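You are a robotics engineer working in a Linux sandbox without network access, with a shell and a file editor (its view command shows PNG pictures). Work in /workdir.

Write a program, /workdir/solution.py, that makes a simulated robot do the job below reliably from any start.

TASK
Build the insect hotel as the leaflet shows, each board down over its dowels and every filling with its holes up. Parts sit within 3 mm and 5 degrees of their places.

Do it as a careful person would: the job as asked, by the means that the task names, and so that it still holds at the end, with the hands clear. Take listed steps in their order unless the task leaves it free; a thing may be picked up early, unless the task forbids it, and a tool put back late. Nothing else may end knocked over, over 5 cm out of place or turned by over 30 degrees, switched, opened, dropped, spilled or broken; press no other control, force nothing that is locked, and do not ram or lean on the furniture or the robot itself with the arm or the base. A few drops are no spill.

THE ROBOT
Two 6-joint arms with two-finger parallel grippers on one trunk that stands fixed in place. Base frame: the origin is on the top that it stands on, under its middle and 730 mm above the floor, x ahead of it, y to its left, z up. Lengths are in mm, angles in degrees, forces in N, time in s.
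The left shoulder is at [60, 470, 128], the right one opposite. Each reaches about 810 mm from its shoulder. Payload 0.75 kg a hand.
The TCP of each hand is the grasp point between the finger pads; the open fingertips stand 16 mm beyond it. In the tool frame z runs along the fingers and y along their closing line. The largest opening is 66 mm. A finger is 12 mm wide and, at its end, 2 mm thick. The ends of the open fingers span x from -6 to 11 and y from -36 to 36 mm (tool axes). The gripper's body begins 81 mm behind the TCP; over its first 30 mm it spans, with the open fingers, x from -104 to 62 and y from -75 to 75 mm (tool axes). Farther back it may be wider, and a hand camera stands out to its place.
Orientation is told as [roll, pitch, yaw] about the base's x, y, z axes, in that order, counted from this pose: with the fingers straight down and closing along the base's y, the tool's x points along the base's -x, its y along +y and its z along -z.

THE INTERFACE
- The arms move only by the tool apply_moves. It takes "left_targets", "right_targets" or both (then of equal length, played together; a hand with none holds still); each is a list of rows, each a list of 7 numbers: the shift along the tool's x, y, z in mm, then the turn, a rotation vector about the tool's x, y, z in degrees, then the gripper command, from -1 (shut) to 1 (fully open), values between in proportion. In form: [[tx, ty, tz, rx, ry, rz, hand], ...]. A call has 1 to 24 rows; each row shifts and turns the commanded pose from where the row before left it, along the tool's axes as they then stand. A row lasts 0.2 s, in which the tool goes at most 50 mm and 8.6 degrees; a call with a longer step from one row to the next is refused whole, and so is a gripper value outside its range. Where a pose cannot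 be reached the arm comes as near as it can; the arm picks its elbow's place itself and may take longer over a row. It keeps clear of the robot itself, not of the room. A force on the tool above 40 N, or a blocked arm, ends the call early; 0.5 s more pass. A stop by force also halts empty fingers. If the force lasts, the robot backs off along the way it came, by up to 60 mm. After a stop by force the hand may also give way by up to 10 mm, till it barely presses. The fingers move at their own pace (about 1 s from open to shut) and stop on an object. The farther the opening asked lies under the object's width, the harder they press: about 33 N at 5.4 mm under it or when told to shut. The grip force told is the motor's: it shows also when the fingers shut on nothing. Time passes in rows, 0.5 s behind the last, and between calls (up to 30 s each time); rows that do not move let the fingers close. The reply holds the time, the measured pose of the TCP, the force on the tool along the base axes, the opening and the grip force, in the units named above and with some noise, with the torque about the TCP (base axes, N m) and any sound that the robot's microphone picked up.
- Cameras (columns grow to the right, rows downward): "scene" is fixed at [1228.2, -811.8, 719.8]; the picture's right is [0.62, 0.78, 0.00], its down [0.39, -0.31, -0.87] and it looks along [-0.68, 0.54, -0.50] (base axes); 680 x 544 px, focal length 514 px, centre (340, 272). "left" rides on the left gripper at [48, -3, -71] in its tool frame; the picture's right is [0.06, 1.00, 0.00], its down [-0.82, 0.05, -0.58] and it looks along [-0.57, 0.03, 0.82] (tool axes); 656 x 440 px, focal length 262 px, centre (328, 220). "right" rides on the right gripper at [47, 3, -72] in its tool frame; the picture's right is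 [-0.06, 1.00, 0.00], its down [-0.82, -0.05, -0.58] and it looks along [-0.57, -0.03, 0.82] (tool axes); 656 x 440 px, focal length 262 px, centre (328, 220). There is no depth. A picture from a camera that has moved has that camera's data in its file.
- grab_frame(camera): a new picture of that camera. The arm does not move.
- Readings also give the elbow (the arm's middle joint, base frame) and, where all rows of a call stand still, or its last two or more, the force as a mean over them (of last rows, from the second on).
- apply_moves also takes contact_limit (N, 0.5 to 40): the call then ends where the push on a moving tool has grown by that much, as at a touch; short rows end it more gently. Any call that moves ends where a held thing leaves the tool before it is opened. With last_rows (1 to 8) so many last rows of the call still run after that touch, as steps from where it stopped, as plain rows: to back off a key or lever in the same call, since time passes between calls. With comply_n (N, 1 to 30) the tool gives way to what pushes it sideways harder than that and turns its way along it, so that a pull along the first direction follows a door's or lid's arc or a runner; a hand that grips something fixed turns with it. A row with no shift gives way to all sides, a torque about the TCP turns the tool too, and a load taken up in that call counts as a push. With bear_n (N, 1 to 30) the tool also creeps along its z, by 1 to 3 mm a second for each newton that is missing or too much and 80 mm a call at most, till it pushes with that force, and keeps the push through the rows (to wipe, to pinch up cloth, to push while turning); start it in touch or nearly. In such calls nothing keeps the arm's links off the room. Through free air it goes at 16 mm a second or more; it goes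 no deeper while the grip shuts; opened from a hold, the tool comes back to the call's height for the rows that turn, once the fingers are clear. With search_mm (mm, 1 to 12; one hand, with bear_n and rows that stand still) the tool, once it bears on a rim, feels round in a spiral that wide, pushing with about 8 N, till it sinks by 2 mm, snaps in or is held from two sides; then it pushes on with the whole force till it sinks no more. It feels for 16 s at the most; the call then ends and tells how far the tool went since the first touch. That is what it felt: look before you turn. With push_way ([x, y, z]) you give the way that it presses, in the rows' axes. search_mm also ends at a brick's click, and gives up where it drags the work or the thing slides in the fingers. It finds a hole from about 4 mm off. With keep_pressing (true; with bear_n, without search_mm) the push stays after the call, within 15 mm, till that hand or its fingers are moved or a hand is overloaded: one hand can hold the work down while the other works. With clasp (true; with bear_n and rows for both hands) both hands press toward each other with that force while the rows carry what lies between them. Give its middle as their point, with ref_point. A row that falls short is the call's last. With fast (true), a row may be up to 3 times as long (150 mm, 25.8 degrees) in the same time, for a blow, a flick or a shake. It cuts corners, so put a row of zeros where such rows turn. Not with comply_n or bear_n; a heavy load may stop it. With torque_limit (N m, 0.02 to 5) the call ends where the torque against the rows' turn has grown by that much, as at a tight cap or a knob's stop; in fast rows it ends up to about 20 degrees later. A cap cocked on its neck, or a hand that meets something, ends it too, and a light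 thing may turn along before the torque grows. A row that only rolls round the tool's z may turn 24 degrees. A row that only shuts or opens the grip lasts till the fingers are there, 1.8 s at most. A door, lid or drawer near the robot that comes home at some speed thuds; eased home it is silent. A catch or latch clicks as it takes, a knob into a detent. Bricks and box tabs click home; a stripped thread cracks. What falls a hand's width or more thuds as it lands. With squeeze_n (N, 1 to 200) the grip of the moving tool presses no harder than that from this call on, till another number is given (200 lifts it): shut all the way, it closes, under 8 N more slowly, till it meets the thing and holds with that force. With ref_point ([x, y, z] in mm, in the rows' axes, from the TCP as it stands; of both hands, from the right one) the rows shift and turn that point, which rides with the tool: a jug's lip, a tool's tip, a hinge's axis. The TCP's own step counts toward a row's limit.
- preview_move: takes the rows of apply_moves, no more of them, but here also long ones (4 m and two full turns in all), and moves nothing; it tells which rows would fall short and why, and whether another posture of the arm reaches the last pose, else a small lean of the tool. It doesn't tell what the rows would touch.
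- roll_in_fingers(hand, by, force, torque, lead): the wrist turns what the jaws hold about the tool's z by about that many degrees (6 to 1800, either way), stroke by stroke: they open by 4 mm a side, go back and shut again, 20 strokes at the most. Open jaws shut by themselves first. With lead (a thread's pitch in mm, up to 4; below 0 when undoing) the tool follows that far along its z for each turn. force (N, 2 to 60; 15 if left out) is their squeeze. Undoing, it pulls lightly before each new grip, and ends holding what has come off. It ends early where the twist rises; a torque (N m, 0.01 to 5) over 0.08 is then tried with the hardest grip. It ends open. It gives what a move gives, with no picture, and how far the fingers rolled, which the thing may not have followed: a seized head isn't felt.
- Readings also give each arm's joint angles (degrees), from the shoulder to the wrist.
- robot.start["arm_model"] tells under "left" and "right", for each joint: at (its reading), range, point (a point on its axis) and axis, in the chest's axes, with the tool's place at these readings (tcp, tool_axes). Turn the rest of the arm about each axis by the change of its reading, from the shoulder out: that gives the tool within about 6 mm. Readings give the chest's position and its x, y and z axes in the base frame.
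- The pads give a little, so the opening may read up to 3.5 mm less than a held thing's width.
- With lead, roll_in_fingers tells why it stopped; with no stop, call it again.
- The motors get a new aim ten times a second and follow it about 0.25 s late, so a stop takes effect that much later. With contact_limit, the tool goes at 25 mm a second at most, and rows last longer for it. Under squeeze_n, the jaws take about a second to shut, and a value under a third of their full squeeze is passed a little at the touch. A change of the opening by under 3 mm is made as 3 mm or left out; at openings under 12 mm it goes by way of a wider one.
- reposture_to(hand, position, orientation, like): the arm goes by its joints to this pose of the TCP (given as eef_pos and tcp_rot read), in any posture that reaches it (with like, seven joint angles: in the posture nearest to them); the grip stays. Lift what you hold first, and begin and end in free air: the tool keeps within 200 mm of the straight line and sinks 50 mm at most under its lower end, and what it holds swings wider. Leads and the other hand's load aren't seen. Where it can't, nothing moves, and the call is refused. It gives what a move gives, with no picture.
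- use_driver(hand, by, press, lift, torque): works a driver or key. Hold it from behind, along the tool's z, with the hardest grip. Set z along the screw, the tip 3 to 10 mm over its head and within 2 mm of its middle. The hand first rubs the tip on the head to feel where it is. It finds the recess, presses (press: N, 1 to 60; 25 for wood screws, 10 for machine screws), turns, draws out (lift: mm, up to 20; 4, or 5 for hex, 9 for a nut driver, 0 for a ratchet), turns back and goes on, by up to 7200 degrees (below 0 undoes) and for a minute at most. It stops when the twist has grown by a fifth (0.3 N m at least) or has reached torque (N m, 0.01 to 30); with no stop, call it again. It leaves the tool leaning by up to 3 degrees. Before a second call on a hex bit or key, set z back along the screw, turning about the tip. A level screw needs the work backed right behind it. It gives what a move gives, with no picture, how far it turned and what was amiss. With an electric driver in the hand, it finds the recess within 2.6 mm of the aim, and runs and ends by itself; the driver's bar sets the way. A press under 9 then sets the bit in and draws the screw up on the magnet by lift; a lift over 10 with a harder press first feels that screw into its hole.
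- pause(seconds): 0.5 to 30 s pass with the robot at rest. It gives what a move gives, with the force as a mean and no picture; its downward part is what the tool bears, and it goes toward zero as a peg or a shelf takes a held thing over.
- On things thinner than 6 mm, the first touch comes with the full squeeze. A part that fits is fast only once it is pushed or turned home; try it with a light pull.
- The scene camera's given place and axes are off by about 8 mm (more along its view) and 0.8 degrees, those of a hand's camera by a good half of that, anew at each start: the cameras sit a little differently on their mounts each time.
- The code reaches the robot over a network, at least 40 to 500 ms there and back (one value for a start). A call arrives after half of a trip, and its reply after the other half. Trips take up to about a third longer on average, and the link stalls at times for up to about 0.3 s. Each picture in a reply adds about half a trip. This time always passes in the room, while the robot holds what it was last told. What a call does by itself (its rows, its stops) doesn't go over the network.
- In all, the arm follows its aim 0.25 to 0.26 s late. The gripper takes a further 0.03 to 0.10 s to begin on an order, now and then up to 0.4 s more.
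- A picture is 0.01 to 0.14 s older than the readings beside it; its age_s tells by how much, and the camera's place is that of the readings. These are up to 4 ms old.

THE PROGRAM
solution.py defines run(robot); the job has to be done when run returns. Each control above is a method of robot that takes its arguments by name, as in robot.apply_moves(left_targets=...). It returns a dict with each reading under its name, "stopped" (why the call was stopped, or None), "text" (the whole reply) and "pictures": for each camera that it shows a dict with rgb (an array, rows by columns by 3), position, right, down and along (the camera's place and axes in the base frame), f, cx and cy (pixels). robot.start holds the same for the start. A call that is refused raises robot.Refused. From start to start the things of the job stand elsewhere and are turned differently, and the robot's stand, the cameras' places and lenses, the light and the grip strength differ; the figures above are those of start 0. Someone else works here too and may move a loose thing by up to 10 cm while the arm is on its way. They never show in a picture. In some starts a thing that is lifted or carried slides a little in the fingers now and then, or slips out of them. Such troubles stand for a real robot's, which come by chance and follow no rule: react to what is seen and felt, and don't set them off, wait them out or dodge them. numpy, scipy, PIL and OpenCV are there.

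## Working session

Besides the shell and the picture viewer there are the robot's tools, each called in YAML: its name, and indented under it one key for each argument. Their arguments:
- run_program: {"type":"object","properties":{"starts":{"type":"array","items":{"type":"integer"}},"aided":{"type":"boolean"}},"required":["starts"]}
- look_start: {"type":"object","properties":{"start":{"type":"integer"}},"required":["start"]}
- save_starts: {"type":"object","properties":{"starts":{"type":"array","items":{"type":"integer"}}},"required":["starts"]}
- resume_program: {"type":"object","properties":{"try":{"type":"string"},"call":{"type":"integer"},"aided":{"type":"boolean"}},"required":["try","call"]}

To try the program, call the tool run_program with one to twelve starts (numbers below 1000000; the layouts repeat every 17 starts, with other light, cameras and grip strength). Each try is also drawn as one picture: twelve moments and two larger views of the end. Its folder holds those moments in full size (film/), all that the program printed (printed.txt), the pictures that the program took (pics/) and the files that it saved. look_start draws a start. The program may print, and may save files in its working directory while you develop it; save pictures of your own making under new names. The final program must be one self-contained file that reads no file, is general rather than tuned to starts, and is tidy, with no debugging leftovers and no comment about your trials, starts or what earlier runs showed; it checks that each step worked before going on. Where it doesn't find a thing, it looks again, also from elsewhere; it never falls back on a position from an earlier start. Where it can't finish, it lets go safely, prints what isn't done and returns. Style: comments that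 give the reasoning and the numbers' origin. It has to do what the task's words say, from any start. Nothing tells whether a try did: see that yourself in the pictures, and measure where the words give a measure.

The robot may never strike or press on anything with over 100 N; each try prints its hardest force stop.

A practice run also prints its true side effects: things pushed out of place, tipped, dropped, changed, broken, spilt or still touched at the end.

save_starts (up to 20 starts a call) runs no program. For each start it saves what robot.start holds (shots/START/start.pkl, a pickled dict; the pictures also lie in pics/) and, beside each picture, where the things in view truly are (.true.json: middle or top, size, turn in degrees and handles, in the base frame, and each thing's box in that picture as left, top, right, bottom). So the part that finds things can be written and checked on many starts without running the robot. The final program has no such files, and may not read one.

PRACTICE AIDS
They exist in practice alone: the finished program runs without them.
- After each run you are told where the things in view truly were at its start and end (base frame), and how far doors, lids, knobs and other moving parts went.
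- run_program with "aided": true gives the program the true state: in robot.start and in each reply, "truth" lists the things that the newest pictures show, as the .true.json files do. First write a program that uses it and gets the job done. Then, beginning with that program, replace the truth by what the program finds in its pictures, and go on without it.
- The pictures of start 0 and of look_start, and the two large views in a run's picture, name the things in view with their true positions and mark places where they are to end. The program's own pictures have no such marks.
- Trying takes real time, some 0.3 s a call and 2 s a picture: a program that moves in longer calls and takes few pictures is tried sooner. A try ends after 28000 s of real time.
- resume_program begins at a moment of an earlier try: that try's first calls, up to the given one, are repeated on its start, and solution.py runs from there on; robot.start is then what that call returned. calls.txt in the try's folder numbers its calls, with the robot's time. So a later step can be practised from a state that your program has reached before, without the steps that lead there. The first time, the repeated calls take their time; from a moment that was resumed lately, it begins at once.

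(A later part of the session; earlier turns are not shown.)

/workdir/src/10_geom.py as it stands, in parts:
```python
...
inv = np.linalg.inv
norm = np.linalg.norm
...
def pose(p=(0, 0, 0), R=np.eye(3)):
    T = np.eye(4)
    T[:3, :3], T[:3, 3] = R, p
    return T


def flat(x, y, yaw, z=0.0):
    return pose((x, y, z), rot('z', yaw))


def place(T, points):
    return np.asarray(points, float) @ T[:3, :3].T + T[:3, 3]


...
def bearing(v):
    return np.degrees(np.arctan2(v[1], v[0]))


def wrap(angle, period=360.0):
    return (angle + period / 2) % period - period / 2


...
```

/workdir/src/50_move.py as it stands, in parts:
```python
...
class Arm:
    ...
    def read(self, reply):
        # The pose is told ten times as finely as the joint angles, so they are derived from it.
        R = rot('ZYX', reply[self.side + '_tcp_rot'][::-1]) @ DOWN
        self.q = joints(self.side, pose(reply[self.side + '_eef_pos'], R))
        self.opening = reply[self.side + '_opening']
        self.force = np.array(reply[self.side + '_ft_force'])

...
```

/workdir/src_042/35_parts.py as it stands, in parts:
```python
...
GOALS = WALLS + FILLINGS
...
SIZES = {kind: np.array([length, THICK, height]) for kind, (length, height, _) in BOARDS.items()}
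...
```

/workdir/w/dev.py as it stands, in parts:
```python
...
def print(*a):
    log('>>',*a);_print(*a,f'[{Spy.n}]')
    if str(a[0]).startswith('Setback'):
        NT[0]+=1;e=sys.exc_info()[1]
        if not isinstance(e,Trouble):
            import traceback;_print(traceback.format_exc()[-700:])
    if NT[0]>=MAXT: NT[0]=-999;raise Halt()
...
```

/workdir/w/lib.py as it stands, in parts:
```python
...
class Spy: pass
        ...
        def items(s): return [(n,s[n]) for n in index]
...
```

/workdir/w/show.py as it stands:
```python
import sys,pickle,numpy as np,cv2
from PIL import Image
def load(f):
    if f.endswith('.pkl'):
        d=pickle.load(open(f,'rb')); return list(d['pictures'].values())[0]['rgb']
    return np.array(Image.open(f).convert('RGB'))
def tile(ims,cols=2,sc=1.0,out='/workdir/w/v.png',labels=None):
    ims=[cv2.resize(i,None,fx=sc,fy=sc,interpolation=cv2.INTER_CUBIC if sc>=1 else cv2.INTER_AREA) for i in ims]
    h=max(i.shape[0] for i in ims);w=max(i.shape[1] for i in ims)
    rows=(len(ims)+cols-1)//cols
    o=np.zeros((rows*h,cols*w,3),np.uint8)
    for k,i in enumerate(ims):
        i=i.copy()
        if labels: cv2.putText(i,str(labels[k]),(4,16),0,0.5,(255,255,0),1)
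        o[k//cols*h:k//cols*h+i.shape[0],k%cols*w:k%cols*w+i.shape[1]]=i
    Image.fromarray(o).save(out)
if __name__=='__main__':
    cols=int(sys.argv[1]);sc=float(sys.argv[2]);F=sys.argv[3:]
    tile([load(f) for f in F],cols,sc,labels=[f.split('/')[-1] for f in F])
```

run_program:
  starts: [510,511,512,513,514,516,517,518,519,520,521,522]

```text
start 510: the program ran to its end; ended at 1600 s after 846 calls; force stops 0; side effects: none; picture: runs/044_start510/film.png
truly, at the start (base frame, mm): hotel back board middle [498.0, 23.0, 12.0], turned -178.0 degrees; hotel side board middle [574.0, -310.0, 37.0], turned 88.0 degrees; hotel side board middle [407.0, -306.0, 37.0], turned 88.0 degrees; hotel cross board middle [490.0, -308.0, 37.0], turned 88.0 degrees; hotel cross board middle [658.0, -312.0, 37.0], turned 88.0 degrees; hotel divider middle [596.0, -179.0, 37.0], turned 88.0 degrees; hotel divider middle [486.0, -176.0, 37.0], turned 88.0 degrees; hotel ceiling board middle [532.0, -309.0, 37.0], turned 88.0 degrees; long roof board middle [449.0, -307.0, 41.0], turned 88.0 degrees; short roof board middle [616.0, -311.0, 41.0], turned 88.0 degrees; drilled nest block middle [592.0, 225.0, 34.0], turned 143.0 degrees; drilled nest block middle [543.0, 420.0, 34.0], turned -45.0 degrees; clay nest brick middle [513.0, 322.0, 34.0], turned -79.0 degrees; clay nest brick middle [687.0, 423.0, 13.0], turned -86.0 degrees; reed bundle middle [399.0, 432.0, 34.0], turned 131.0 degrees; reed bundle middle [509.0, 209.0, 34.0], turned 33.0 degrees
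truly, at the end (base frame, mm): hotel back board middle [452.0, -7.0, 12.0], turned -149.0 degrees; hotel side board middle [482.0, 71.0, 40.0], turned 121.0 degrees; hotel side board middle [369.0, 2.0, 40.0], turned -58.0 degrees; hotel cross board middle [394.0, 87.0, 40.0], turned 31.0 degrees; hotel cross board middle [429.0, 31.0, 40.0], turned 31.0 degrees; hotel divider middle [446.0, 3.0, 40.0], turned -58.0 degrees; hotel divider middle [411.0, 60.0, 40.0], turned -59.0 degrees; hotel ceiling board middle [463.0, -25.0, 40.0], turned 31.0 degrees; long roof board middle [522.0, -43.0, 44.0], turned 76.0 degrees; short roof board middle [445.0, -84.0, 44.0], turned -14.0 degrees; drilled nest block middle [418.0, -15.0, 37.0], turned 121.0 degrees; drilled nest block middle [440.0, 77.0, 37.0], turned -58.0 degrees; clay nest brick middle [481.0, 9.0, 37.0], turned -149.0 degrees; clay nest brick middle [468.0, 32.0, 37.0], turned -148.0 degrees; reed bundle middle [388.0, 62.0, 37.0], turned 87.0 degrees; reed bundle middle [380.0, 24.0, 37.0], turned 18.0 degrees
The insect hotel is built.

start 511: the program ran to its end; ended at 1502 s after 835 calls; force stops 0; side effects: none; picture: runs/044_start511/film.png
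truly, at the start (base frame, mm): hotel back board middle [515.0, -78.0, 12.0], turned 85.0 degrees; hotel side board middle [573.0, -426.0, 37.0], turned 88.0 degrees; hotel side board middle [405.0, -420.0, 37.0], turned 88.0 degrees; hotel cross board middle [489.0, -423.0, 37.0], turned 88.0 degrees; hotel cross board middle [657.0, -429.0, 37.0], turned 88.0 degrees; hotel divider middle [596.0, -294.0, 37.0], turned 88.0 degrees; hotel divider middle [486.0, -290.0, 37.0], turned 88.0 degrees; hotel ceiling board middle [531.0, -424.0, 37.0], turned 88.0 degrees; long roof board middle [447.0, -421.0, 41.0], turned 88.0 degrees; short roof board middle [615.0, -427.0, 41.0], turned 88.0 degrees; drilled nest block middle [538.0, 75.0, 31.0], turned 101.0 degrees; drilled nest block middle [542.0, 331.0, 34.0], turned 97.0 degrees; clay nest brick middle [646.0, 347.0, 34.0], turned -156.0 degrees; clay nest brick middle [623.0, 264.0, 34.0], turned 150.0 degrees; reed bundle middle [352.0, 261.0, 13.0], turned -83.0 degrees; reed bundle middle [546.0, 160.0, 34.0], turned -97.0 degrees
truly, at the end (base frame, mm): hotel back board middle [397.0, -56.0, 12.0], turned 117.0 degrees; hotel side board middle [473.0, -92.0, 40.0], turned 27.0 degrees; hotel side board middle [413.0, 26.0, 40.0], turned 27.0 degrees; hotel cross board middle [497.0, -7.0, 40.0], turned 117.0 degrees; hotel cross board middle [438.0, -36.0, 40.0], turned 117.0 degrees; hotel divider middle [408.0, -51.0, 40.0], turned 27.0 degrees; hotel divider middle [467.0, -21.0, 40.0], turned 27.0 degrees; hotel ceiling board middle [379.0, -65.0, 40.0], turned 117.0 degrees; long roof board middle [357.0, -123.0, 44.0], turned -18.0 degrees; short roof board middle [321.0, -43.0, 44.0], turned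 71.0 degrees; drilled nest block middle [393.0, -21.0, 37.0], turned 117.0 degrees; drilled nest block middle [483.0, -51.0, 37.0], turned 27.0 degrees; clay nest brick middle [411.0, -86.0, 37.0], turned 117.0 degrees; clay nest brick middle [435.0, -75.0, 37.0], turned 117.0 degrees; reed bundle middle [436.0, 14.0, 37.0], turned -115.0 degrees; reed bundle middle [471.0, 2.0, 37.0], turned -121.0 degrees
Setback with 14 parts built in: the reeds has slid too far in the fingers
The insect hotel is built.

start 512: the program ran to its end; ended at 1853 s after 963 calls; force stops 0; side effects: none; picture: runs/044_start512/film.png
truly, at the start (base frame, mm): hotel back board middle [369.0, 51.0, 12.0], turned -49.0 degrees; hotel side board middle [198.0, -256.0, 37.0], turned 39.0 degrees; hotel side board middle [92.0, -126.0, 37.0], turned 39.0 degrees; hotel cross board middle [145.0, -191.0, 37.0], turned 39.0 degrees; hotel cross board middle [251.0, -321.0, 37.0], turned 39.0 degrees; hotel divider middle [312.0, -187.0, 37.0], turned 39.0 degrees; hotel divider middle [242.0, -101.0, 37.0], turned 39.0 degrees; hotel ceiling board middle [171.0, -224.0, 37.0], turned 39.0 degrees; long roof board middle [118.0, -159.0, 41.0], turned 39.0 degrees; short roof board middle [225.0, -289.0, 41.0], turned 39.0 degrees; drilled nest block middle [664.0, 65.0, 31.0], turned 88.0 degrees; drilled nest block middle [684.0, 277.0, 34.0], turned 162.0 degrees; clay nest brick middle [722.0, 216.0, 34.0], turned 46.0 degrees; clay nest brick middle [546.0, 301.0, 34.0], turned 130.0 degrees; reed bundle middle [686.0, 165.0, 34.0], turned -79.0 degrees; reed bundle middle [563.0, 16.0, 25.0], turned 170.0 degrees
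truly, at the end (base frame, mm): hotel back board middle [400.0, -40.0, 12.0], turned -130.0 degrees; hotel side board middle [319.0, -58.0, 40.0], turned 140.0 degrees; hotel side board middle [404.0, 44.0, 40.0], turned -40.0 degrees; hotel cross board middle [316.0, 32.0, 40.0], turned 50.0 degrees; hotel cross board middle [366.0, -11.0, 40.0], turned 50.0 degrees; hotel divider middle [341.0, 10.0, 40.0], turned 140.0 degrees; hotel divider middle [392.0, -32.0, 40.0], turned 140.0 degrees; hotel ceiling board middle [417.0, -54.0, 40.0], turned 50.0 degrees; long roof board middle [479.0, -51.0, 44.0], turned 95.0 degrees; short roof board middle [418.0, -116.0, 44.0], turned 5.0 degrees; drilled nest block middle [363.0, 36.0, 37.0], turned -40.0 degrees; drilled nest block middle [371.0, -58.0, 37.0], turned 140.0 degrees; clay nest brick middle [424.0, -16.0, 37.0], turned 50.0 degrees; clay nest brick middle [404.0, 0.0, 37.0], turned 50.0 degrees; reed bundle middle [302.0, -19.0, 37.0], turned -145.0 degrees; reed bundle middle [340.0, -13.0, 37.0], turned 154.0 degrees
Setback with 11 parts built in: the brick does not show where it was
The insect hotel is built.

start 513: the program ran to its end; ended at 1511 s after 831 calls; force stops 0; side effects: none; picture: runs/044_start513/film.png
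truly, at the start (base frame, mm): hotel back board middle [509.0, -101.0, 12.0], turned 96.0 degrees; hotel side board middle [574.0, -427.0, 37.0], turned 88.0 degrees; hotel side board middle [406.0, -421.0, 37.0], turned 88.0 degrees; hotel cross board middle [490.0, -424.0, 37.0], turned 88.0 degrees; hotel cross board middle [658.0, -429.0, 37.0], turned 88.0 degrees; hotel divider middle [596.0, -295.0, 37.0], turned 88.0 degrees; hotel divider middle [486.0, -292.0, 37.0], turned 88.0 degrees; hotel ceiling board middle [532.0, -425.0, 37.0], turned 88.0 degrees; long roof board middle [448.0, -423.0, 41.0], turned 88.0 degrees; short roof board middle [616.0, -428.0, 41.0], turned 88.0 degrees; drilled nest block middle [621.0, 166.0, 34.0], turned 113.0 degrees; drilled nest block middle [470.0, 309.0, 34.0], turned 149.0 degrees; clay nest brick middle [619.0, 324.0, 34.0], turned 30.0 degrees; clay nest brick middle [397.0, 231.0, 34.0], turned 98.0 degrees; reed bundle middle [686.0, 246.0, 13.0], turned 87.0 degrees; reed bundle middle [554.0, 76.0, 25.0], turned 149.0 degrees
truly, at the end (base frame, mm): hotel back board middle [411.0, -50.0, 12.0], turned 170.0 degrees; hotel side board middle [485.0, -11.0, 40.0], turned 80.0 degrees; hotel side board middle [354.0, 12.0, 40.0], turned 80.0 degrees; hotel cross board middle [429.0, 59.0, 40.0], turned 170.0 degrees; hotel cross board middle [418.0, -6.0, 40.0], turned 171.0 degrees; hotel divider middle [424.0, 27.0, 40.0], turned 80.0 degrees; hotel divider middle [413.0, -38.0, 40.0], turned 81.0 degrees; hotel ceiling board middle [407.0, -71.0, 40.0], turned 170.0 degrees; long roof board middle [441.0, -123.0, 44.0], turned 36.0 degrees; short roof board middle [355.0, -104.0, 44.0], turned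 125.0 degrees; drilled nest block middle [457.0, 21.0, 37.0], turned 170.0 degrees; drilled nest block middle [380.0, -33.0, 37.0], turned 80.0 degrees; clay nest brick middle [443.0, -57.0, 37.0], turned -10.0 degrees; clay nest brick middle [447.0, -31.0, 37.0], turned -9.0 degrees; reed bundle middle [380.0, 49.0, 37.0], turned 152.0 degrees; reed bundle middle [408.0, 42.0, 37.0], turned 138.0 degrees
Setback with 9 parts built in: the block does not show where it was
The insect hotel is built.

start 514: the program ran to its end; ended at 1503 s after 876 calls; force stops 0; side effects: none; picture: runs/044_start514/film.png
truly, at the start (base frame, mm): hotel back board middle [403.0, -2.0, 12.0], turned -29.0 degrees; hotel side board middle [179.0, -266.0, 37.0], turned 43.0 degrees; hotel side board middle [65.0, -144.0, 37.0], turned 43.0 degrees; hotel cross board middle [122.0, -205.0, 37.0], turned 43.0 degrees; hotel cross board middle [237.0, -327.0, 37.0], turned 43.0 degrees; hotel divider middle [288.0, -189.0, 37.0], turned 43.0 degrees; hotel divider middle [213.0, -109.0, 37.0], turned 43.0 degrees; hotel ceiling board middle [151.0, -235.0, 37.0], turned 43.0 degrees; long roof board middle [93.0, -174.0, 41.0], turned 43.0 degrees; short roof board middle [208.0, -297.0, 41.0], turned 43.0 degrees; drilled nest block middle [657.0, 74.0, 34.0], turned -133.0 degrees; drilled nest block middle [674.0, 321.0, 34.0], turned -83.0 degrees; clay nest brick middle [715.0, 226.0, 34.0], turned -70.0 degrees; clay nest brick middle [574.0, 317.0, 34.0], turned -96.0 degrees; reed bundle middle [704.0, 140.0, 34.0], turned -177.0 degrees; reed bundle middle [541.0, 163.0, 34.0], turned -175.0 degrees
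truly, at the end (base frame, mm): hotel back board middle [377.0, -27.0, 12.0], turned -112.0 degrees; hotel side board middle [305.0, -70.0, 40.0], turned -21.0 degrees; hotel side board middle [354.0, 53.0, 40.0], turned -22.0 degrees; hotel cross board middle [274.0, 14.0, 40.0], turned 68.0 degrees; hotel cross board middle [335.0, -10.0, 40.0], turned 68.0 degrees; hotel divider middle [304.0, 2.0, 40.0], turned -22.0 degrees; hotel divider middle [366.0, -23.0, 40.0], turned -22.0 degrees; hotel ceiling board middle [397.0, -35.0, 40.0], turned 68.0 degrees; long roof board middle [454.0, -13.0, 44.0], turned -67.0 degrees; short roof board middle [417.0, -93.0, 44.0], turned 23.0 degrees; drilled nest block middle [317.0, 33.0, 37.0], turned 158.0 degrees; drilled nest block middle [354.0, -54.0, 37.0], turned 158.0 degrees; clay nest brick middle [367.0, 13.0, 37.0], turned -113.0 degrees; clay nest brick middle [392.0, 3.0, 37.0], turned -112.0 degrees; reed bundle middle [285.0, -12.0, 37.0], turned 107.0 degrees; reed bundle middle [275.0, -37.0, 37.0], turned 149.0 degrees
The insect hotel is built.

start 516: the program ran to its end; ended at 1882 s after 1034 calls; force stops 0; side effects: none; picture: runs/044_start516/film.png
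truly, at the start (base frame, mm): hotel back board middle [537.0, -46.0, 12.0], turned 93.0 degrees; hotel side board middle [612.0, -358.0, 37.0], turned 89.0 degrees; hotel side board middle [444.0, -354.0, 37.0], turned 89.0 degrees; hotel cross board middle [528.0, -356.0, 37.0], turned 89.0 degrees; hotel cross board middle [696.0, -360.0, 37.0], turned 89.0 degrees; hotel divider middle [633.0, -226.0, 37.0], turned 89.0 degrees; hotel divider middle [523.0, -224.0, 37.0], turned 89.0 degrees; hotel ceiling board middle [570.0, -357.0, 37.0], turned 89.0 degrees; long roof board middle [486.0, -355.0, 41.0], turned 89.0 degrees; short roof board middle [654.0, -359.0, 41.0], turned 89.0 degrees; drilled nest block middle [705.0, 124.0, 30.0], turned 108.0 degrees; drilled nest block middle [624.0, 388.0, 34.0], turned 143.0 degrees; clay nest brick middle [495.0, 387.0, 34.0], turned -155.0 degrees; clay nest brick middle [490.0, 262.0, 34.0], turned 126.0 degrees; reed bundle middle [408.0, 360.0, 13.0], turned -94.0 degrees; reed bundle middle [563.0, 105.0, 25.0], turned -142.0 degrees
truly, at the end (base frame, mm): hotel back board middle [462.0, 39.0, 12.0], turned 44.0 degrees; hotel side board middle [450.0, -44.0, 40.0], turned -46.0 degrees; hotel side board middle [545.0, 48.0, 40.0], turned 134.0 degrees; hotel cross board middle [540.0, -40.0, 40.0], turned 44.0 degrees; hotel cross board middle [494.0, 7.0, 40.0], turned 44.0 degrees; hotel divider middle [470.0, 31.0, 40.0], turned 134.0 degrees; hotel divider middle [517.0, -17.0, 40.0], turned 134.0 degrees; hotel ceiling board middle [447.0, 54.0, 40.0], turned 44.0 degrees; long roof board middle [386.0, 58.0, 44.0], turned 89.0 degrees; short roof board middle [452.0, 116.0, 44.0], turned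 -1.0 degrees; drilled nest block middle [494.0, 55.0, 37.0], turned -136.0 degrees; drilled nest block middle [492.0, -41.0, 37.0], turned 134.0 degrees; clay nest brick middle [438.0, 17.0, 37.0], turned -136.0 degrees; clay nest brick middle [456.0, -2.0, 37.0], turned 44.0 degrees; reed bundle middle [522.0, 7.0, 37.0], turned -82.0 degrees; reed bundle middle [560.0, 6.0, 37.0], turned -102.0 degrees
Setback with 3 parts built in: a finger came down on something at the cross
The insect hotel is built.

start 517: the program ran to its end; ended at 1865 s after 874 calls; force stops 0; side effects: none; picture: runs/044_start517/film.png
truly, at the start (base frame, mm): hotel back board middle [333.0, 17.0, 12.0], turned 38.0 degrees; hotel side board middle [188.0, -271.0, 37.0], turned 47.0 degrees; hotel side board middle [65.0, -156.0, 37.0], turned 47.0 degrees; hotel cross board middle [126.0, -214.0, 37.0], turned 47.0 degrees; hotel cross board middle [249.0, -328.0, 37.0], turned 47.0 degrees; hotel divider middle [291.0, -187.0, 37.0], turned 47.0 degrees; hotel divider middle [211.0, -112.0, 37.0], turned 47.0 degrees; hotel ceiling board middle [157.0, -242.0, 37.0], turned 47.0 degrees; long roof board middle [96.0, -185.0, 41.0], turned 47.0 degrees; short roof board middle [218.0, -300.0, 41.0], turned 47.0 degrees; drilled nest block middle [579.0, 16.0, 30.0], turned -137.0 degrees; drilled nest block middle [640.0, 292.0, 34.0], turned 114.0 degrees; clay nest brick middle [481.0, 320.0, 25.0], turned -137.0 degrees; clay nest brick middle [564.0, 254.0, 34.0], turned -135.0 degrees; reed bundle middle [660.0, 153.0, 34.0], turned 48.0 degrees; reed bundle middle [515.0, 184.0, 34.0], turned 133.0 degrees
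truly, at the end (base frame, mm): hotel back board middle [337.0, 2.0, 12.0], turned 83.0 degrees; hotel side board middle [395.0, 61.0, 40.0], turned 173.0 degrees; hotel side board middle [379.0, -70.0, 40.0], turned 173.0 degrees; hotel cross board middle [447.0, -11.0, 40.0], turned 83.0 degrees; hotel cross board middle [381.0, -4.0, 40.0], turned 83.0 degrees; hotel divider middle [414.0, -8.0, 40.0], turned -7.0 degrees; hotel divider middle [348.0, 0.0, 40.0], turned -7.0 degrees; hotel ceiling board middle [316.0, 4.0, 40.0], turned 83.0 degrees; long roof board middle [266.0, -32.0, 44.0], turned 128.0 degrees; short roof board middle [280.0, 55.0, 44.0], turned 38.0 degrees; drilled nest block middle [352.0, 33.0, 37.0], turned 173.0 degrees; drilled nest block middle [410.0, -41.0, 37.0], turned 83.0 degrees; clay nest brick middle [330.0, -31.0, 37.0], turned -97.0 degrees; clay nest brick middle [356.0, -34.0, 37.0], turned -97.0 degrees; reed bundle middle [407.0, 38.0, 37.0], turned 26.0 degrees; reed bundle middle [434.0, 35.0, 37.0], turned 117.0 degrees
Setback with 9 parts built in: the block does not show where it was
The insect hotel is built.

start 518: the program ran to its end; ended at 2622 s after 1385 calls; force stops 0; side effects: none; picture: runs/044_start518/film.png
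truly, at the start (base frame, mm): hotel back board middle [377.0, -12.0, 12.0], turned 27.0 degrees; hotel side board middle [179.0, -278.0, 37.0], turned 44.0 degrees; hotel side board middle [63.0, -156.0, 37.0], turned 44.0 degrees; hotel cross board middle [121.0, -217.0, 37.0], turned 44.0 degrees; hotel cross board middle [237.0, -339.0, 37.0], turned 44.0 degrees; hotel divider middle [287.0, -200.0, 37.0], turned 44.0 degrees; hotel divider middle [211.0, -120.0, 37.0], turned 44.0 degrees; hotel ceiling board middle [150.0, -248.0, 37.0], turned 44.0 degrees; long roof board middle [92.0, -187.0, 41.0], turned 44.0 degrees; short roof board middle [208.0, -308.0, 41.0], turned 44.0 degrees; drilled nest block middle [575.0, 59.0, 34.0], turned 56.0 degrees; drilled nest block middle [652.0, 284.0, 34.0], turned 51.0 degrees; clay nest brick middle [743.0, 243.0, 34.0], turned -109.0 degrees; clay nest brick middle [528.0, 279.0, 34.0], turned 47.0 degrees; reed bundle middle [626.0, 157.0, 34.0], turned 134.0 degrees; reed bundle middle [476.0, 97.0, 13.0], turned 130.0 degrees
truly, at the end (base frame, mm): hotel back board middle [370.0, -17.0, 12.0], turned 46.0 degrees; hotel side board middle [360.0, -100.0, 40.0], turned 136.0 degrees; hotel side board middle [452.0, -6.0, 40.0], turned 136.0 degrees; hotel cross board middle [450.0, -94.0, 40.0], turned 46.0 degrees; hotel cross board middle [402.0, -48.0, 40.0], turned 46.0 degrees; hotel divider middle [426.0, -72.0, 40.0], turned 136.0 degrees; hotel divider middle [378.0, -25.0, 40.0], turned 136.0 degrees; hotel ceiling board middle [355.0, -2.0, 40.0], turned 46.0 degrees; long roof board middle [293.0, -1.0, 44.0], turned 91.0 degrees; short roof board middle [357.0, 59.0, 44.0], turned 1.0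 degrees; drilled nest block middle [402.0, -96.0, 37.0], turned 46.0 degrees; drilled nest block middle [401.0, -1.0, 37.0], turned 46.0 degrees; clay nest brick middle [346.0, -39.0, 37.0], turned -134.0 degrees; clay nest brick middle [365.0, -58.0, 37.0], turned 46.0 degrees; reed bundle middle [449.0, -68.0, 37.0], turned 103.0 degrees; reed bundle middle [449.0, -32.0, 37.0], turned -10.0 degrees
Setback with 0 parts built in: the side does not go in
Setback with 17 parts built in: the fingers missed the log
Setback with 17 parts built in: the log does not show where it was
The insect hotel is built.

start 519: the program ran to its end; ended at 1644 s after 910 calls; force stops 0; side effects: none; picture: runs/044_start519/film.png
truly, at the start (base frame, mm): hotel back board middle [510.0, -11.0, 12.0], turned 90.0 degrees; hotel side board middle [621.0, -346.0, 37.0], turned 94.0 degrees; hotel side board middle [453.0, -357.0, 37.0], turned 94.0 degrees; hotel cross board middle [537.0, -351.0, 37.0], turned 94.0 degrees; hotel cross board middle [705.0, -341.0, 37.0], turned 94.0 degrees; hotel divider middle [631.0, -213.0, 37.0], turned 94.0 degrees; hotel divider middle [521.0, -220.0, 37.0], turned 94.0 degrees; hotel ceiling board middle [579.0, -349.0, 37.0], turned 94.0 degrees; long roof board middle [495.0, -354.0, 41.0], turned 94.0 degrees; short roof board middle [663.0, -344.0, 41.0], turned 94.0 degrees; drilled nest block middle [683.0, 157.0, 34.0], turned -96.0 degrees; drilled nest block middle [556.0, 370.0, 34.0], turned 19.0 degrees; clay nest brick middle [479.0, 389.0, 34.0], turned 60.0 degrees; clay nest brick middle [427.0, 261.0, 32.0], turned 23.0 degrees; reed bundle middle [658.0, 275.0, 34.0], turned 93.0 degrees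; reed bundle middle [594.0, 211.0, 34.0], turned -53.0 degrees
truly, at the end (base frame, mm): hotel back board middle [474.0, -18.0, 12.0], turned 126.0 degrees; hotel side board middle [554.0, -42.0, 40.0], turned 36.0 degrees; hotel side board middle [477.0, 65.0, 40.0], turned -144.0 degrees; hotel cross board middle [564.0, 46.0, 40.0], turned -55.0 degrees; hotel cross board middle [511.0, 8.0, 40.0], turned 126.0 degrees; hotel divider middle [484.0, -11.0, 40.0], turned 36.0 degrees; hotel divider middle [538.0, 27.0, 40.0], turned 36.0 degrees; hotel ceiling board middle [457.0, -31.0, 40.0], turned 126.0 degrees; long roof board middle [444.0, -91.0, 44.0], turned -9.0 degrees; short roof board middle [397.0, -17.0, 44.0], turned 80.0 degrees; drilled nest block middle [558.0, 0.0, 37.0], turned -144.0 degrees; drilled nest block middle [464.0, 15.0, 37.0], turned -54.0 degrees; clay nest brick middle [513.0, -31.0, 37.0], turned -54.0 degrees; clay nest brick middle [492.0, -46.0, 37.0], turned 126.0 degrees; reed bundle middle [538.0, 50.0, 37.0], turned 69.0 degrees; reed bundle middle [515.0, 34.0, 37.0], turned -74.0 degrees
Setback with 8 parts built in: a finger came down on something at the short roof
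The insect hotel is built.

start 520: the program ran to its end; ended at 1959 s after 1039 calls; force stops 0; side effects: none; picture: runs/044_start520/film.png
truly, at the start (base frame, mm): hotel back board middle [581.0, -27.0, 12.0], turned 62.0 degrees; hotel side board middle [621.0, -368.0, 37.0], turned 93.0 degrees; hotel side board middle [453.0, -376.0, 37.0], turned 93.0 degrees; hotel cross board middle [537.0, -372.0, 37.0], turned 93.0 degrees; hotel cross board middle [705.0, -363.0, 37.0], turned 93.0 degrees; hotel divider middle [632.0, -235.0, 37.0], turned 93.0 degrees; hotel divider middle [522.0, -240.0, 37.0], turned 93.0 degrees; hotel ceiling board middle [579.0, -370.0, 37.0], turned 93.0 degrees; long roof board middle [495.0, -374.0, 41.0], turned 93.0 degrees; short roof board middle [663.0, -365.0, 41.0], turned 93.0 degrees; drilled nest block middle [558.0, 215.0, 34.0], turned 103.0 degrees; drilled nest block middle [570.0, 363.0, 34.0], turned 94.0 degrees; clay nest brick middle [681.0, 351.0, 34.0], turned -66.0 degrees; clay nest brick middle [421.0, 282.0, 30.0], turned 169.0 degrees; reed bundle middle [472.0, 328.0, 34.0], turned 84.0 degrees; reed bundle middle [729.0, 181.0, 25.0], turned 141.0 degrees
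truly, at the end (base frame, mm): hotel back board middle [504.0, -15.0, 12.0], turned 125.0 degrees; hotel side board middle [584.0, -40.0, 40.0], turned 35.0 degrees; hotel side board middle [508.0, 68.0, 40.0], turned -145.0 degrees; hotel cross board middle [595.0, 49.0, 40.0], turned -55.0 degrees; hotel cross board middle [541.0, 11.0, 40.0], turned 125.0 degrees; hotel divider middle [513.0, -8.0, 40.0], turned -145.0 degrees; hotel divider middle [568.0, 30.0, 40.0], turned -145.0 degrees; hotel ceiling board middle [487.0, -27.0, 40.0], turned 125.0 degrees; long roof board middle [473.0, -87.0, 44.0], turned 170.0 degrees; short roof board middle [427.0, -13.0, 44.0], turned 80.0 degrees; drilled nest block middle [588.0, 2.0, 37.0], turned 35.0 degrees; drilled nest block middle [494.0, 19.0, 37.0], turned 35.0 degrees; clay nest brick middle [543.0, -28.0, 37.0], turned -55.0 degrees; clay nest brick middle [521.0, -42.0, 37.0], turned -55.0 degrees; reed bundle middle [546.0, 37.0, 37.0], turned 86.0 degrees; reed bundle middle [531.0, 60.0, 37.0], turned 136.0 degrees
Setback with 2 parts built in: the right arm stopped: stopped in row 8 (right hand): the held thing left the tool; the commanded pose is now the measured one
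Setback with 2 parts built in: the right arm stopped: stopped in row 5 (right hand): the held thing left the tool; the commanded pose is now the measured one
Setback with 7 parts built in: the long roof has its holes elsewhere
Setback with 7 parts built in: the long roof has its holes elsewhere
Setback with 11 parts built in: the brick does not show in the fingers as it should
The insect hotel is built.

start 521: the program ran to its end; ended at 1939 s after 977 calls; force stops 0; side effects: none; picture: runs/044_start521/film.png
truly, at the start (base frame, mm): hotel back board middle [401.0, -26.0, 12.0], turned 50.0 degrees; hotel side board middle [198.0, -255.0, 37.0], turned 44.0 degrees; hotel side board middle [81.0, -134.0, 37.0], turned 44.0 degrees; hotel cross board middle [140.0, -195.0, 37.0], turned 44.0 degrees; hotel cross board middle [256.0, -315.0, 37.0], turned 44.0 degrees; hotel divider middle [305.0, -176.0, 37.0], turned 44.0 degrees; hotel divider middle [229.0, -97.0, 37.0], turned 44.0 degrees; hotel ceiling board middle [169.0, -225.0, 37.0], turned 44.0 degrees; long roof board middle [110.0, -165.0, 41.0], turned 44.0 degrees; short roof board middle [227.0, -285.0, 41.0], turned 44.0 degrees; drilled nest block middle [619.0, 121.0, 34.0], turned 114.0 degrees; drilled nest block middle [662.0, 277.0, 34.0], turned 91.0 degrees; clay nest brick middle [722.0, 229.0, 34.0], turned 48.0 degrees; clay nest brick middle [495.0, 320.0, 32.0], turned -69.0 degrees; reed bundle middle [730.0, 135.0, 13.0], turned -133.0 degrees; reed bundle middle [534.0, 125.0, 34.0], turned 153.0 degrees
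truly, at the end (base frame, mm): hotel back board middle [382.0, 6.0, 12.0], turned 115.0 degrees; hotel side board middle [456.0, -32.0, 40.0], turned 25.0 degrees; hotel side board middle [400.0, 88.0, 40.0], turned -155.0 degrees; hotel cross board middle [482.0, 54.0, 40.0], turned 115.0 degrees; hotel cross board middle [422.0, 26.0, 40.0], turned 116.0 degrees; hotel divider middle [452.0, 40.0, 40.0], turned 26.0 degrees; hotel divider middle [392.0, 12.0, 40.0], turned 25.0 degrees; hotel ceiling board middle [363.0, -3.0, 40.0], turned 115.0 degrees; long roof board middle [339.0, -60.0, 44.0], turned -20.0 degrees; short roof board middle [306.0, 21.0, 44.0], turned 70.0 degrees; drilled nest block middle [377.0, 41.0, 37.0], turned 115.0 degrees; drilled nest block middle [467.0, 9.0, 37.0], turned 25.0 degrees; clay nest brick middle [394.0, -23.0, 37.0], turned -64.0 degrees; clay nest brick middle [418.0, -13.0, 37.0], turned -64.0 degrees; reed bundle middle [420.0, 76.0, 37.0], turned -82.0 degrees; reed bundle middle [444.0, 87.0, 37.0], turned 130.0 degrees
Setback with 7 parts built in: the long roof has its holes elsewhere
Setback with 7 parts built in: the long roof has its holes elsewhere
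Setback with 11 parts built in: the left arm stopped: stopped in row 6 (left hand): the held thing left the tool; the commanded pose is now the measured one
Setback with 16 parts built in: the reeds needs another grip
The insect hotel is built.

start 522: the program ran to its end; ended at 1744 s after 1026 calls; force stops 0; side effects: none; picture: runs/044_start522/film.png
truly, at the start (base frame, mm): hotel back board middle [523.0, -50.0, 12.0], turned 85.0 degrees; hotel side board middle [613.0, -353.0, 37.0], turned 91.0 degrees; hotel side board middle [445.0, -356.0, 37.0], turned 91.0 degrees; hotel cross board middle [529.0, -354.0, 37.0], turned 91.0 degrees; hotel cross board middle [697.0, -351.0, 37.0], turned 91.0 degrees; hotel divider middle [629.0, -221.0, 37.0], turned 91.0 degrees; hotel divider middle [519.0, -222.0, 37.0], turned 91.0 degrees; hotel ceiling board middle [571.0, -354.0, 37.0], turned 91.0 degrees; long roof board middle [487.0, -355.0, 41.0], turned 91.0 degrees; short roof board middle [655.0, -352.0, 41.0], turned 91.0 degrees; drilled nest block middle [529.0, 167.0, 34.0], turned -13.0 degrees; drilled nest block middle [542.0, 382.0, 34.0], turned -51.0 degrees; clay nest brick middle [678.0, 260.0, 34.0], turned 44.0 degrees; clay nest brick middle [471.0, 300.0, 34.0], turned 62.0 degrees; reed bundle middle [612.0, 399.0, 34.0], turned 150.0 degrees; reed bundle middle [728.0, 135.0, 25.0], turned -78.0 degrees
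truly, at the end (base frame, mm): hotel back board middle [480.0, -28.0, 12.0], turned 121.0 degrees; hotel side board middle [559.0, -58.0, 40.0], turned 31.0 degrees; hotel side board middle [490.0, 55.0, 40.0], turned 31.0 degrees; hotel cross board middle [575.0, 30.0, 40.0], turned 121.0 degrees; hotel cross board middle [519.0, -5.0, 40.0], turned 121.0 degrees; hotel divider middle [490.0, -22.0, 40.0], turned -149.0 degrees; hotel divider middle [547.0, 12.0, 40.0], turned -149.0 degrees; hotel ceiling board middle [462.0, -39.0, 40.0], turned 121.0 degrees; long roof board middle [445.0, -98.0, 44.0], turned 166.0 degrees; short roof board middle [403.0, -21.0, 44.0], turned 76.0 degrees; drilled nest block middle [565.0, -17.0, 37.0], turned 31.0 degrees; drilled nest block middle [473.0, 6.0, 37.0], turned -59.0 degrees; clay nest brick middle [496.0, -56.0, 37.0], turned -59.0 degrees; clay nest brick middle [519.0, -44.0, 37.0], turned 121.0 degrees; reed bundle middle [549.0, 36.0, 37.0], turned 127.0 degrees; reed bundle middle [536.0, 58.0, 37.0], turned -70.0 degrees
Setback with 3 parts built in: the cross needs another grip
Setback with 15 parts built in: the reeds needs another grip
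The insect hotel is built.
```

```bash
cd /workdir && cmp solution.py clean_044.py && echo same && ls runs/044_start510 runs/044_start510/film | head -60; ls w | tr '\n' ' '; ls runs/044_start510/pics | tail -8
```

```text
same
runs/044_start510:
calls.txt
film
film.png
pics
printed.txt
solution.py

runs/044_start510/film:
00_0s.png
01_36s.png
02_102s.png
03_176s.png
04_252s.png
05_361s.png
06_559s.png
07_774s.png
08_954s.png
09_1118s.png
10_1380s.png
11_1600s.png
V1.pk V2.pk a1.py a2.py a3.py a4.py b0.py b1.py b2.py base.py bias.py camT.pk camT2.pk cases.py d1.py d2.py d3.py dev.py drop.py e1.py e2.py e3.py e4.py e5.py e6.py e7.py ed.py f1.py f2.py f2.sh f3.py fing.pk g1.py g2.py g3.py ground.pk lay.py lay2.py lib.py lst.py m0.png m1.png m1.py m2.png m3.png mall.sh mk.sh mont.py o11.png o127.png o129.png o13.png o131.png o133.png o135.png o138.png o141.png o144.png o15.png o19.png o21.png o23.png o3.png o7.png o9.png ob.png p.py p1.py p2.py pk.py pr1.py pr2.py show.py t1.py t10.py t11.py t2.py t3.py t4.py t5.py t6.py t7.py t8.py t9.py tw.py u1.py v.png v2.png vis0.py 896_left.json
896_left.png
898_left.json
898_left.png
900_left.json
900_left.png
902_left.json
902_left.png
```

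View /workdir/runs/044_start520/film.png

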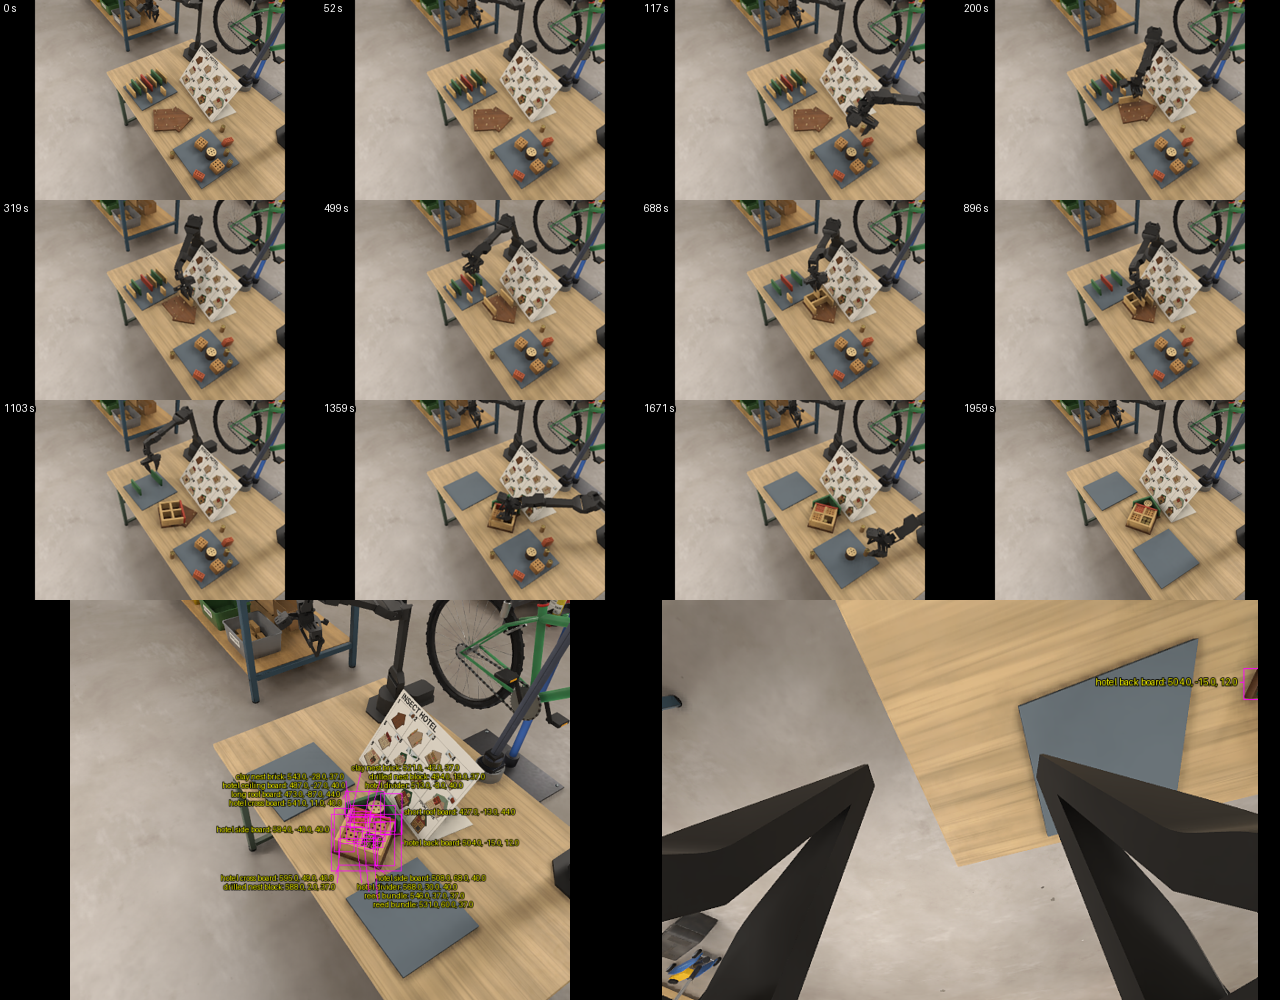

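```bash
cd /workdir && export OMP_NUM_THREADS=1 OPENBLAS_NUM_THREADS=1 && cat > w/ends.py <<'E'
import sys,glob,cv2,numpy as np
run=sys.argv[1];dirs=sorted(glob.glob(f'/workdir/runs/{run}_start*'));tiles=[]
for d in dirs:
    P=sorted(glob.glob(d+'/pics/*_left.png'),key=lambda f:int(f.split('/')[-1].split('_')[0]))
    # the last picture in which the hotel's green roof and red ceiling are large
    best=None
    for f in P[-14:]:
        im=cv2.imread(f);b,g,r=[im[...,k].astype(float) for k in range(3)]
        green=(g>1.2*r)&(g>1.2*b)&(g>30)
        if green.sum()>900: best=f,im
    f,im=best or (P[-1],cv2.imread(P[-1]))
    t=cv2.resize(im[20:300,158:498],None,fx=1.4,fy=1.4,interpolation=cv2.INTER_CUBIC);cv2.putText(t,d[-3:]+' '+f.split('/')[-1],(5,18),0,.55,(255,0,255),2);tiles.append(t)
for k in range(0,len(tiles),6):
    T=tiles[k:k+6];T+=[0*T[0]]*(6-len(T));cv2.imwrite(f'/workdir/w/end{k//6}.png',np.vstack([np.hstack(T[:3]),np.hstack(T[3:])]))
E
python3 w/ends.py 044
cat > w/meas.py <<'E'
exec(open('/workdir/w/lib.py').read())
D={
510:"452 -7 12 -149;482 71 40 121;369 2 40 -58;394 87 40 31;429 31 40 31;446 3 40 -58;411 60 40 -59;463 -25 40 31;522 -43 44 76;445 -84 44 -14;418 -15 37 121;440 77 37 -58;481 9 37 -149;468 32 37 -148;388 62 37 87;380 24 37 18",
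511:"397 -56 12 117;473 -92 40 27;413 26 40 27;497 -7 40 117;438 -36 40 117;408 -51 40 27;467 -21 40 27;379 -65 40 117;357 -123 44 -18;321 -43 44 71;393 -21 37 117;483 -51 37 27;411 -86 37 117;435 -75 37 117;436 14 37 0;471 2 37 0",
512:"400 -40 12 -130;319 -58 40 140;404 44 40 -40;316 32 40 50;366 -11 40 50;341 10 40 140;392 -32 40 140;417 -54 40 50;479 -51 44 95;418 -116 44 5;363 36 37 -40;371 -58 37 140;424 -16 37 50;404 0 37 50;302 -19 37 0;340 -13 37 0",
513:"411 -50 12 170;485 -11 40 80;354 12 40 80;429 59 40 170;418 -6 40 171;424 27 40 80;413 -38 40 81;407 -71 40 170;441 -123 44 36;355 -104 44 125;457 21 37 170;380 -33 37 80;443 -57 37 -10;447 -31 37 -9;380 49 37 0;408 42 37 0",
514:"377 -27 12 -112;305 -70 40 -21;354 53 40 -22;274 14 40 68;335 -10 40 68;304 2 40 -22;366 -23 40 -22;397 -35 40 68;454 -13 44 -67;417 -93 44 23;317 33 37 158;354 -54 37 158;367 13 37 -113;392 3 37 -112;285 -12 37 0;275 -37 37 0",
516:"462 39 12 44;450 -44 40 -46;545 48 40 134;540 -40 40 44;494 7 40 44;470 31 40 134;517 -17 40 134;447 54 40 44;386 58 44 89;452 116 44 -1;494 55 37 -136;492 -41 37 134;438 17 37 -136;456 -2 37 44;522 7 37 0;560 6 37 0",
517:"337 2 12 83;395 61 40 173;379 -70 40 173;447 -11 40 83;381 -4 40 83;414 -8 40 -7;348 0 40 -7;316 4 40 83;266 -32 44 128;280 55 44 38;352 33 37 173;410 -41 37 83;330 -31 37 -97;356 -34 37 -97;407 38 37 0;434 35 37 0",
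518:"370 -17 12 46;360 -100 40 136;452 -6 40 136;450 -94 40 46;402 -48 40 46;426 -72 40 136;378 -25 40 136;355 -2 40 46;293 -1 44 91;357 59 44 1;402 -96 37 46;401 -1 37 46;346 -39 37 -134;365 -58 37 46;449 -68 37 0;449 -32 37 0",
519:"474 -18 12 126;554 -42 40 36;477 65 40 -144;564 46 40 -55;511 8 40 126;484 -11 40 36;538 27 40 36;457 -31 40 126;444 -91 44 -9;397 -17 44 80;558 0 37 -144;464 15 37 -54;513 -31 37 -54;492 -46 37 126;538 50 37 0;515 34 37 0",
520:"504 -15 12 125;584 -40 40 35;508 68 40 -145;595 49 40 -55;541 11 40 125;513 -8 40 -145;568 30 40 -145;487 -27 40 125;473 -87 44 170;427 -13 44 80;588 2 37 35;494 19 37 35;543 -28 37 -55;521 -42 37 -55;546 37 37 0;531 60 37 0",
521:"382 6 12 115;456 -32 40 25;400 88 40 -155;482 54 40 115;422 26 40 116;452 40 40 26;392 12 40 25;363 -3 40 115;339 -60 44 -20;306 21 44 70;377 41 37 115;467 9 37 25;394 -23 37 -64;418 -13 37 -64;420 76 37 0;444 87 37 0",
522:"480 -28 12 121;559 -58 40 31;490 55 40 31;575 30 40 121;519 -5 40 121;490 -22 40 -149;547 12 40 -149;462 -39 40 121;445 -98 44 166;403 -21 44 76;565 -17 37 31;473 6 37 -59;496 -56 37 -59;519 -44 37 121;549 36 37 0;536 58 37 0"}
K='side side cross cross divider divider ceiling'.split()+['long roof','short roof']+'block block brick brick reeds reeds'.split()
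for s,t in D.items():
    A=np.array([r.split() for r in t.split(';')],float);H=flat(*A[0,:2],A[0,3])@pose((0,-44.8,0))
    def miss(x): 
        H=flat(*x);return [min((place(inv(H),np.r_[a[:2],0])[:2]-g[:2,3] for k2,g in GOALS if k2==k),key=norm) for k,a in zip(K,A[1:])]
    x=least_squares(lambda x:np.ravel(miss(x)[:9]),[*H[:2,3],A[0,3]]).x;m=norm(miss(x),axis=1)
    yaw=[min(abs(wrap(a[3]-x[2]-bearing(g[:,0]),90 if k=='block' else 180)) for k2,g in GOALS if k2==k) for k,a in zip(K[:13],A[1:])]
    print(s,'max off',m.max().round(1),K[m.argmax()],'max yaw',round(max(yaw),1),'dz',max(abs(a[2]-12-SIZES[k][2]/2) for k,a in zip(K,A[1:])))
E
python3 w/meas.py
```

```text
510 max off 1.3 reeds max yaw 0.6 dz 0.5
511 max off 1.7 reeds max yaw 0.7 dz 0.5
512 max off 2.7 reeds max yaw 0.1 dz 0.5
513 max off 1.8 reeds max yaw 0.6 dz 0.5
514 max off 1.6 brick max yaw 1.2 dz 0.5
516 max off 1.5 block max yaw 0.2 dz 0.5
517 max off 2.3 reeds max yaw 0.2 dz 0.5
518 max off 3.4 reeds max yaw 0.1 dz 0.5
519 max off 1.4 brick max yaw 0.6 dz 0.5
520 max off 1.4 block max yaw 0.0 dz 0.5
521 max off 1.4 block max yaw 0.6 dz 0.5
522 max off 2.0 reeds max yaw 0.3 dz 0.5
```

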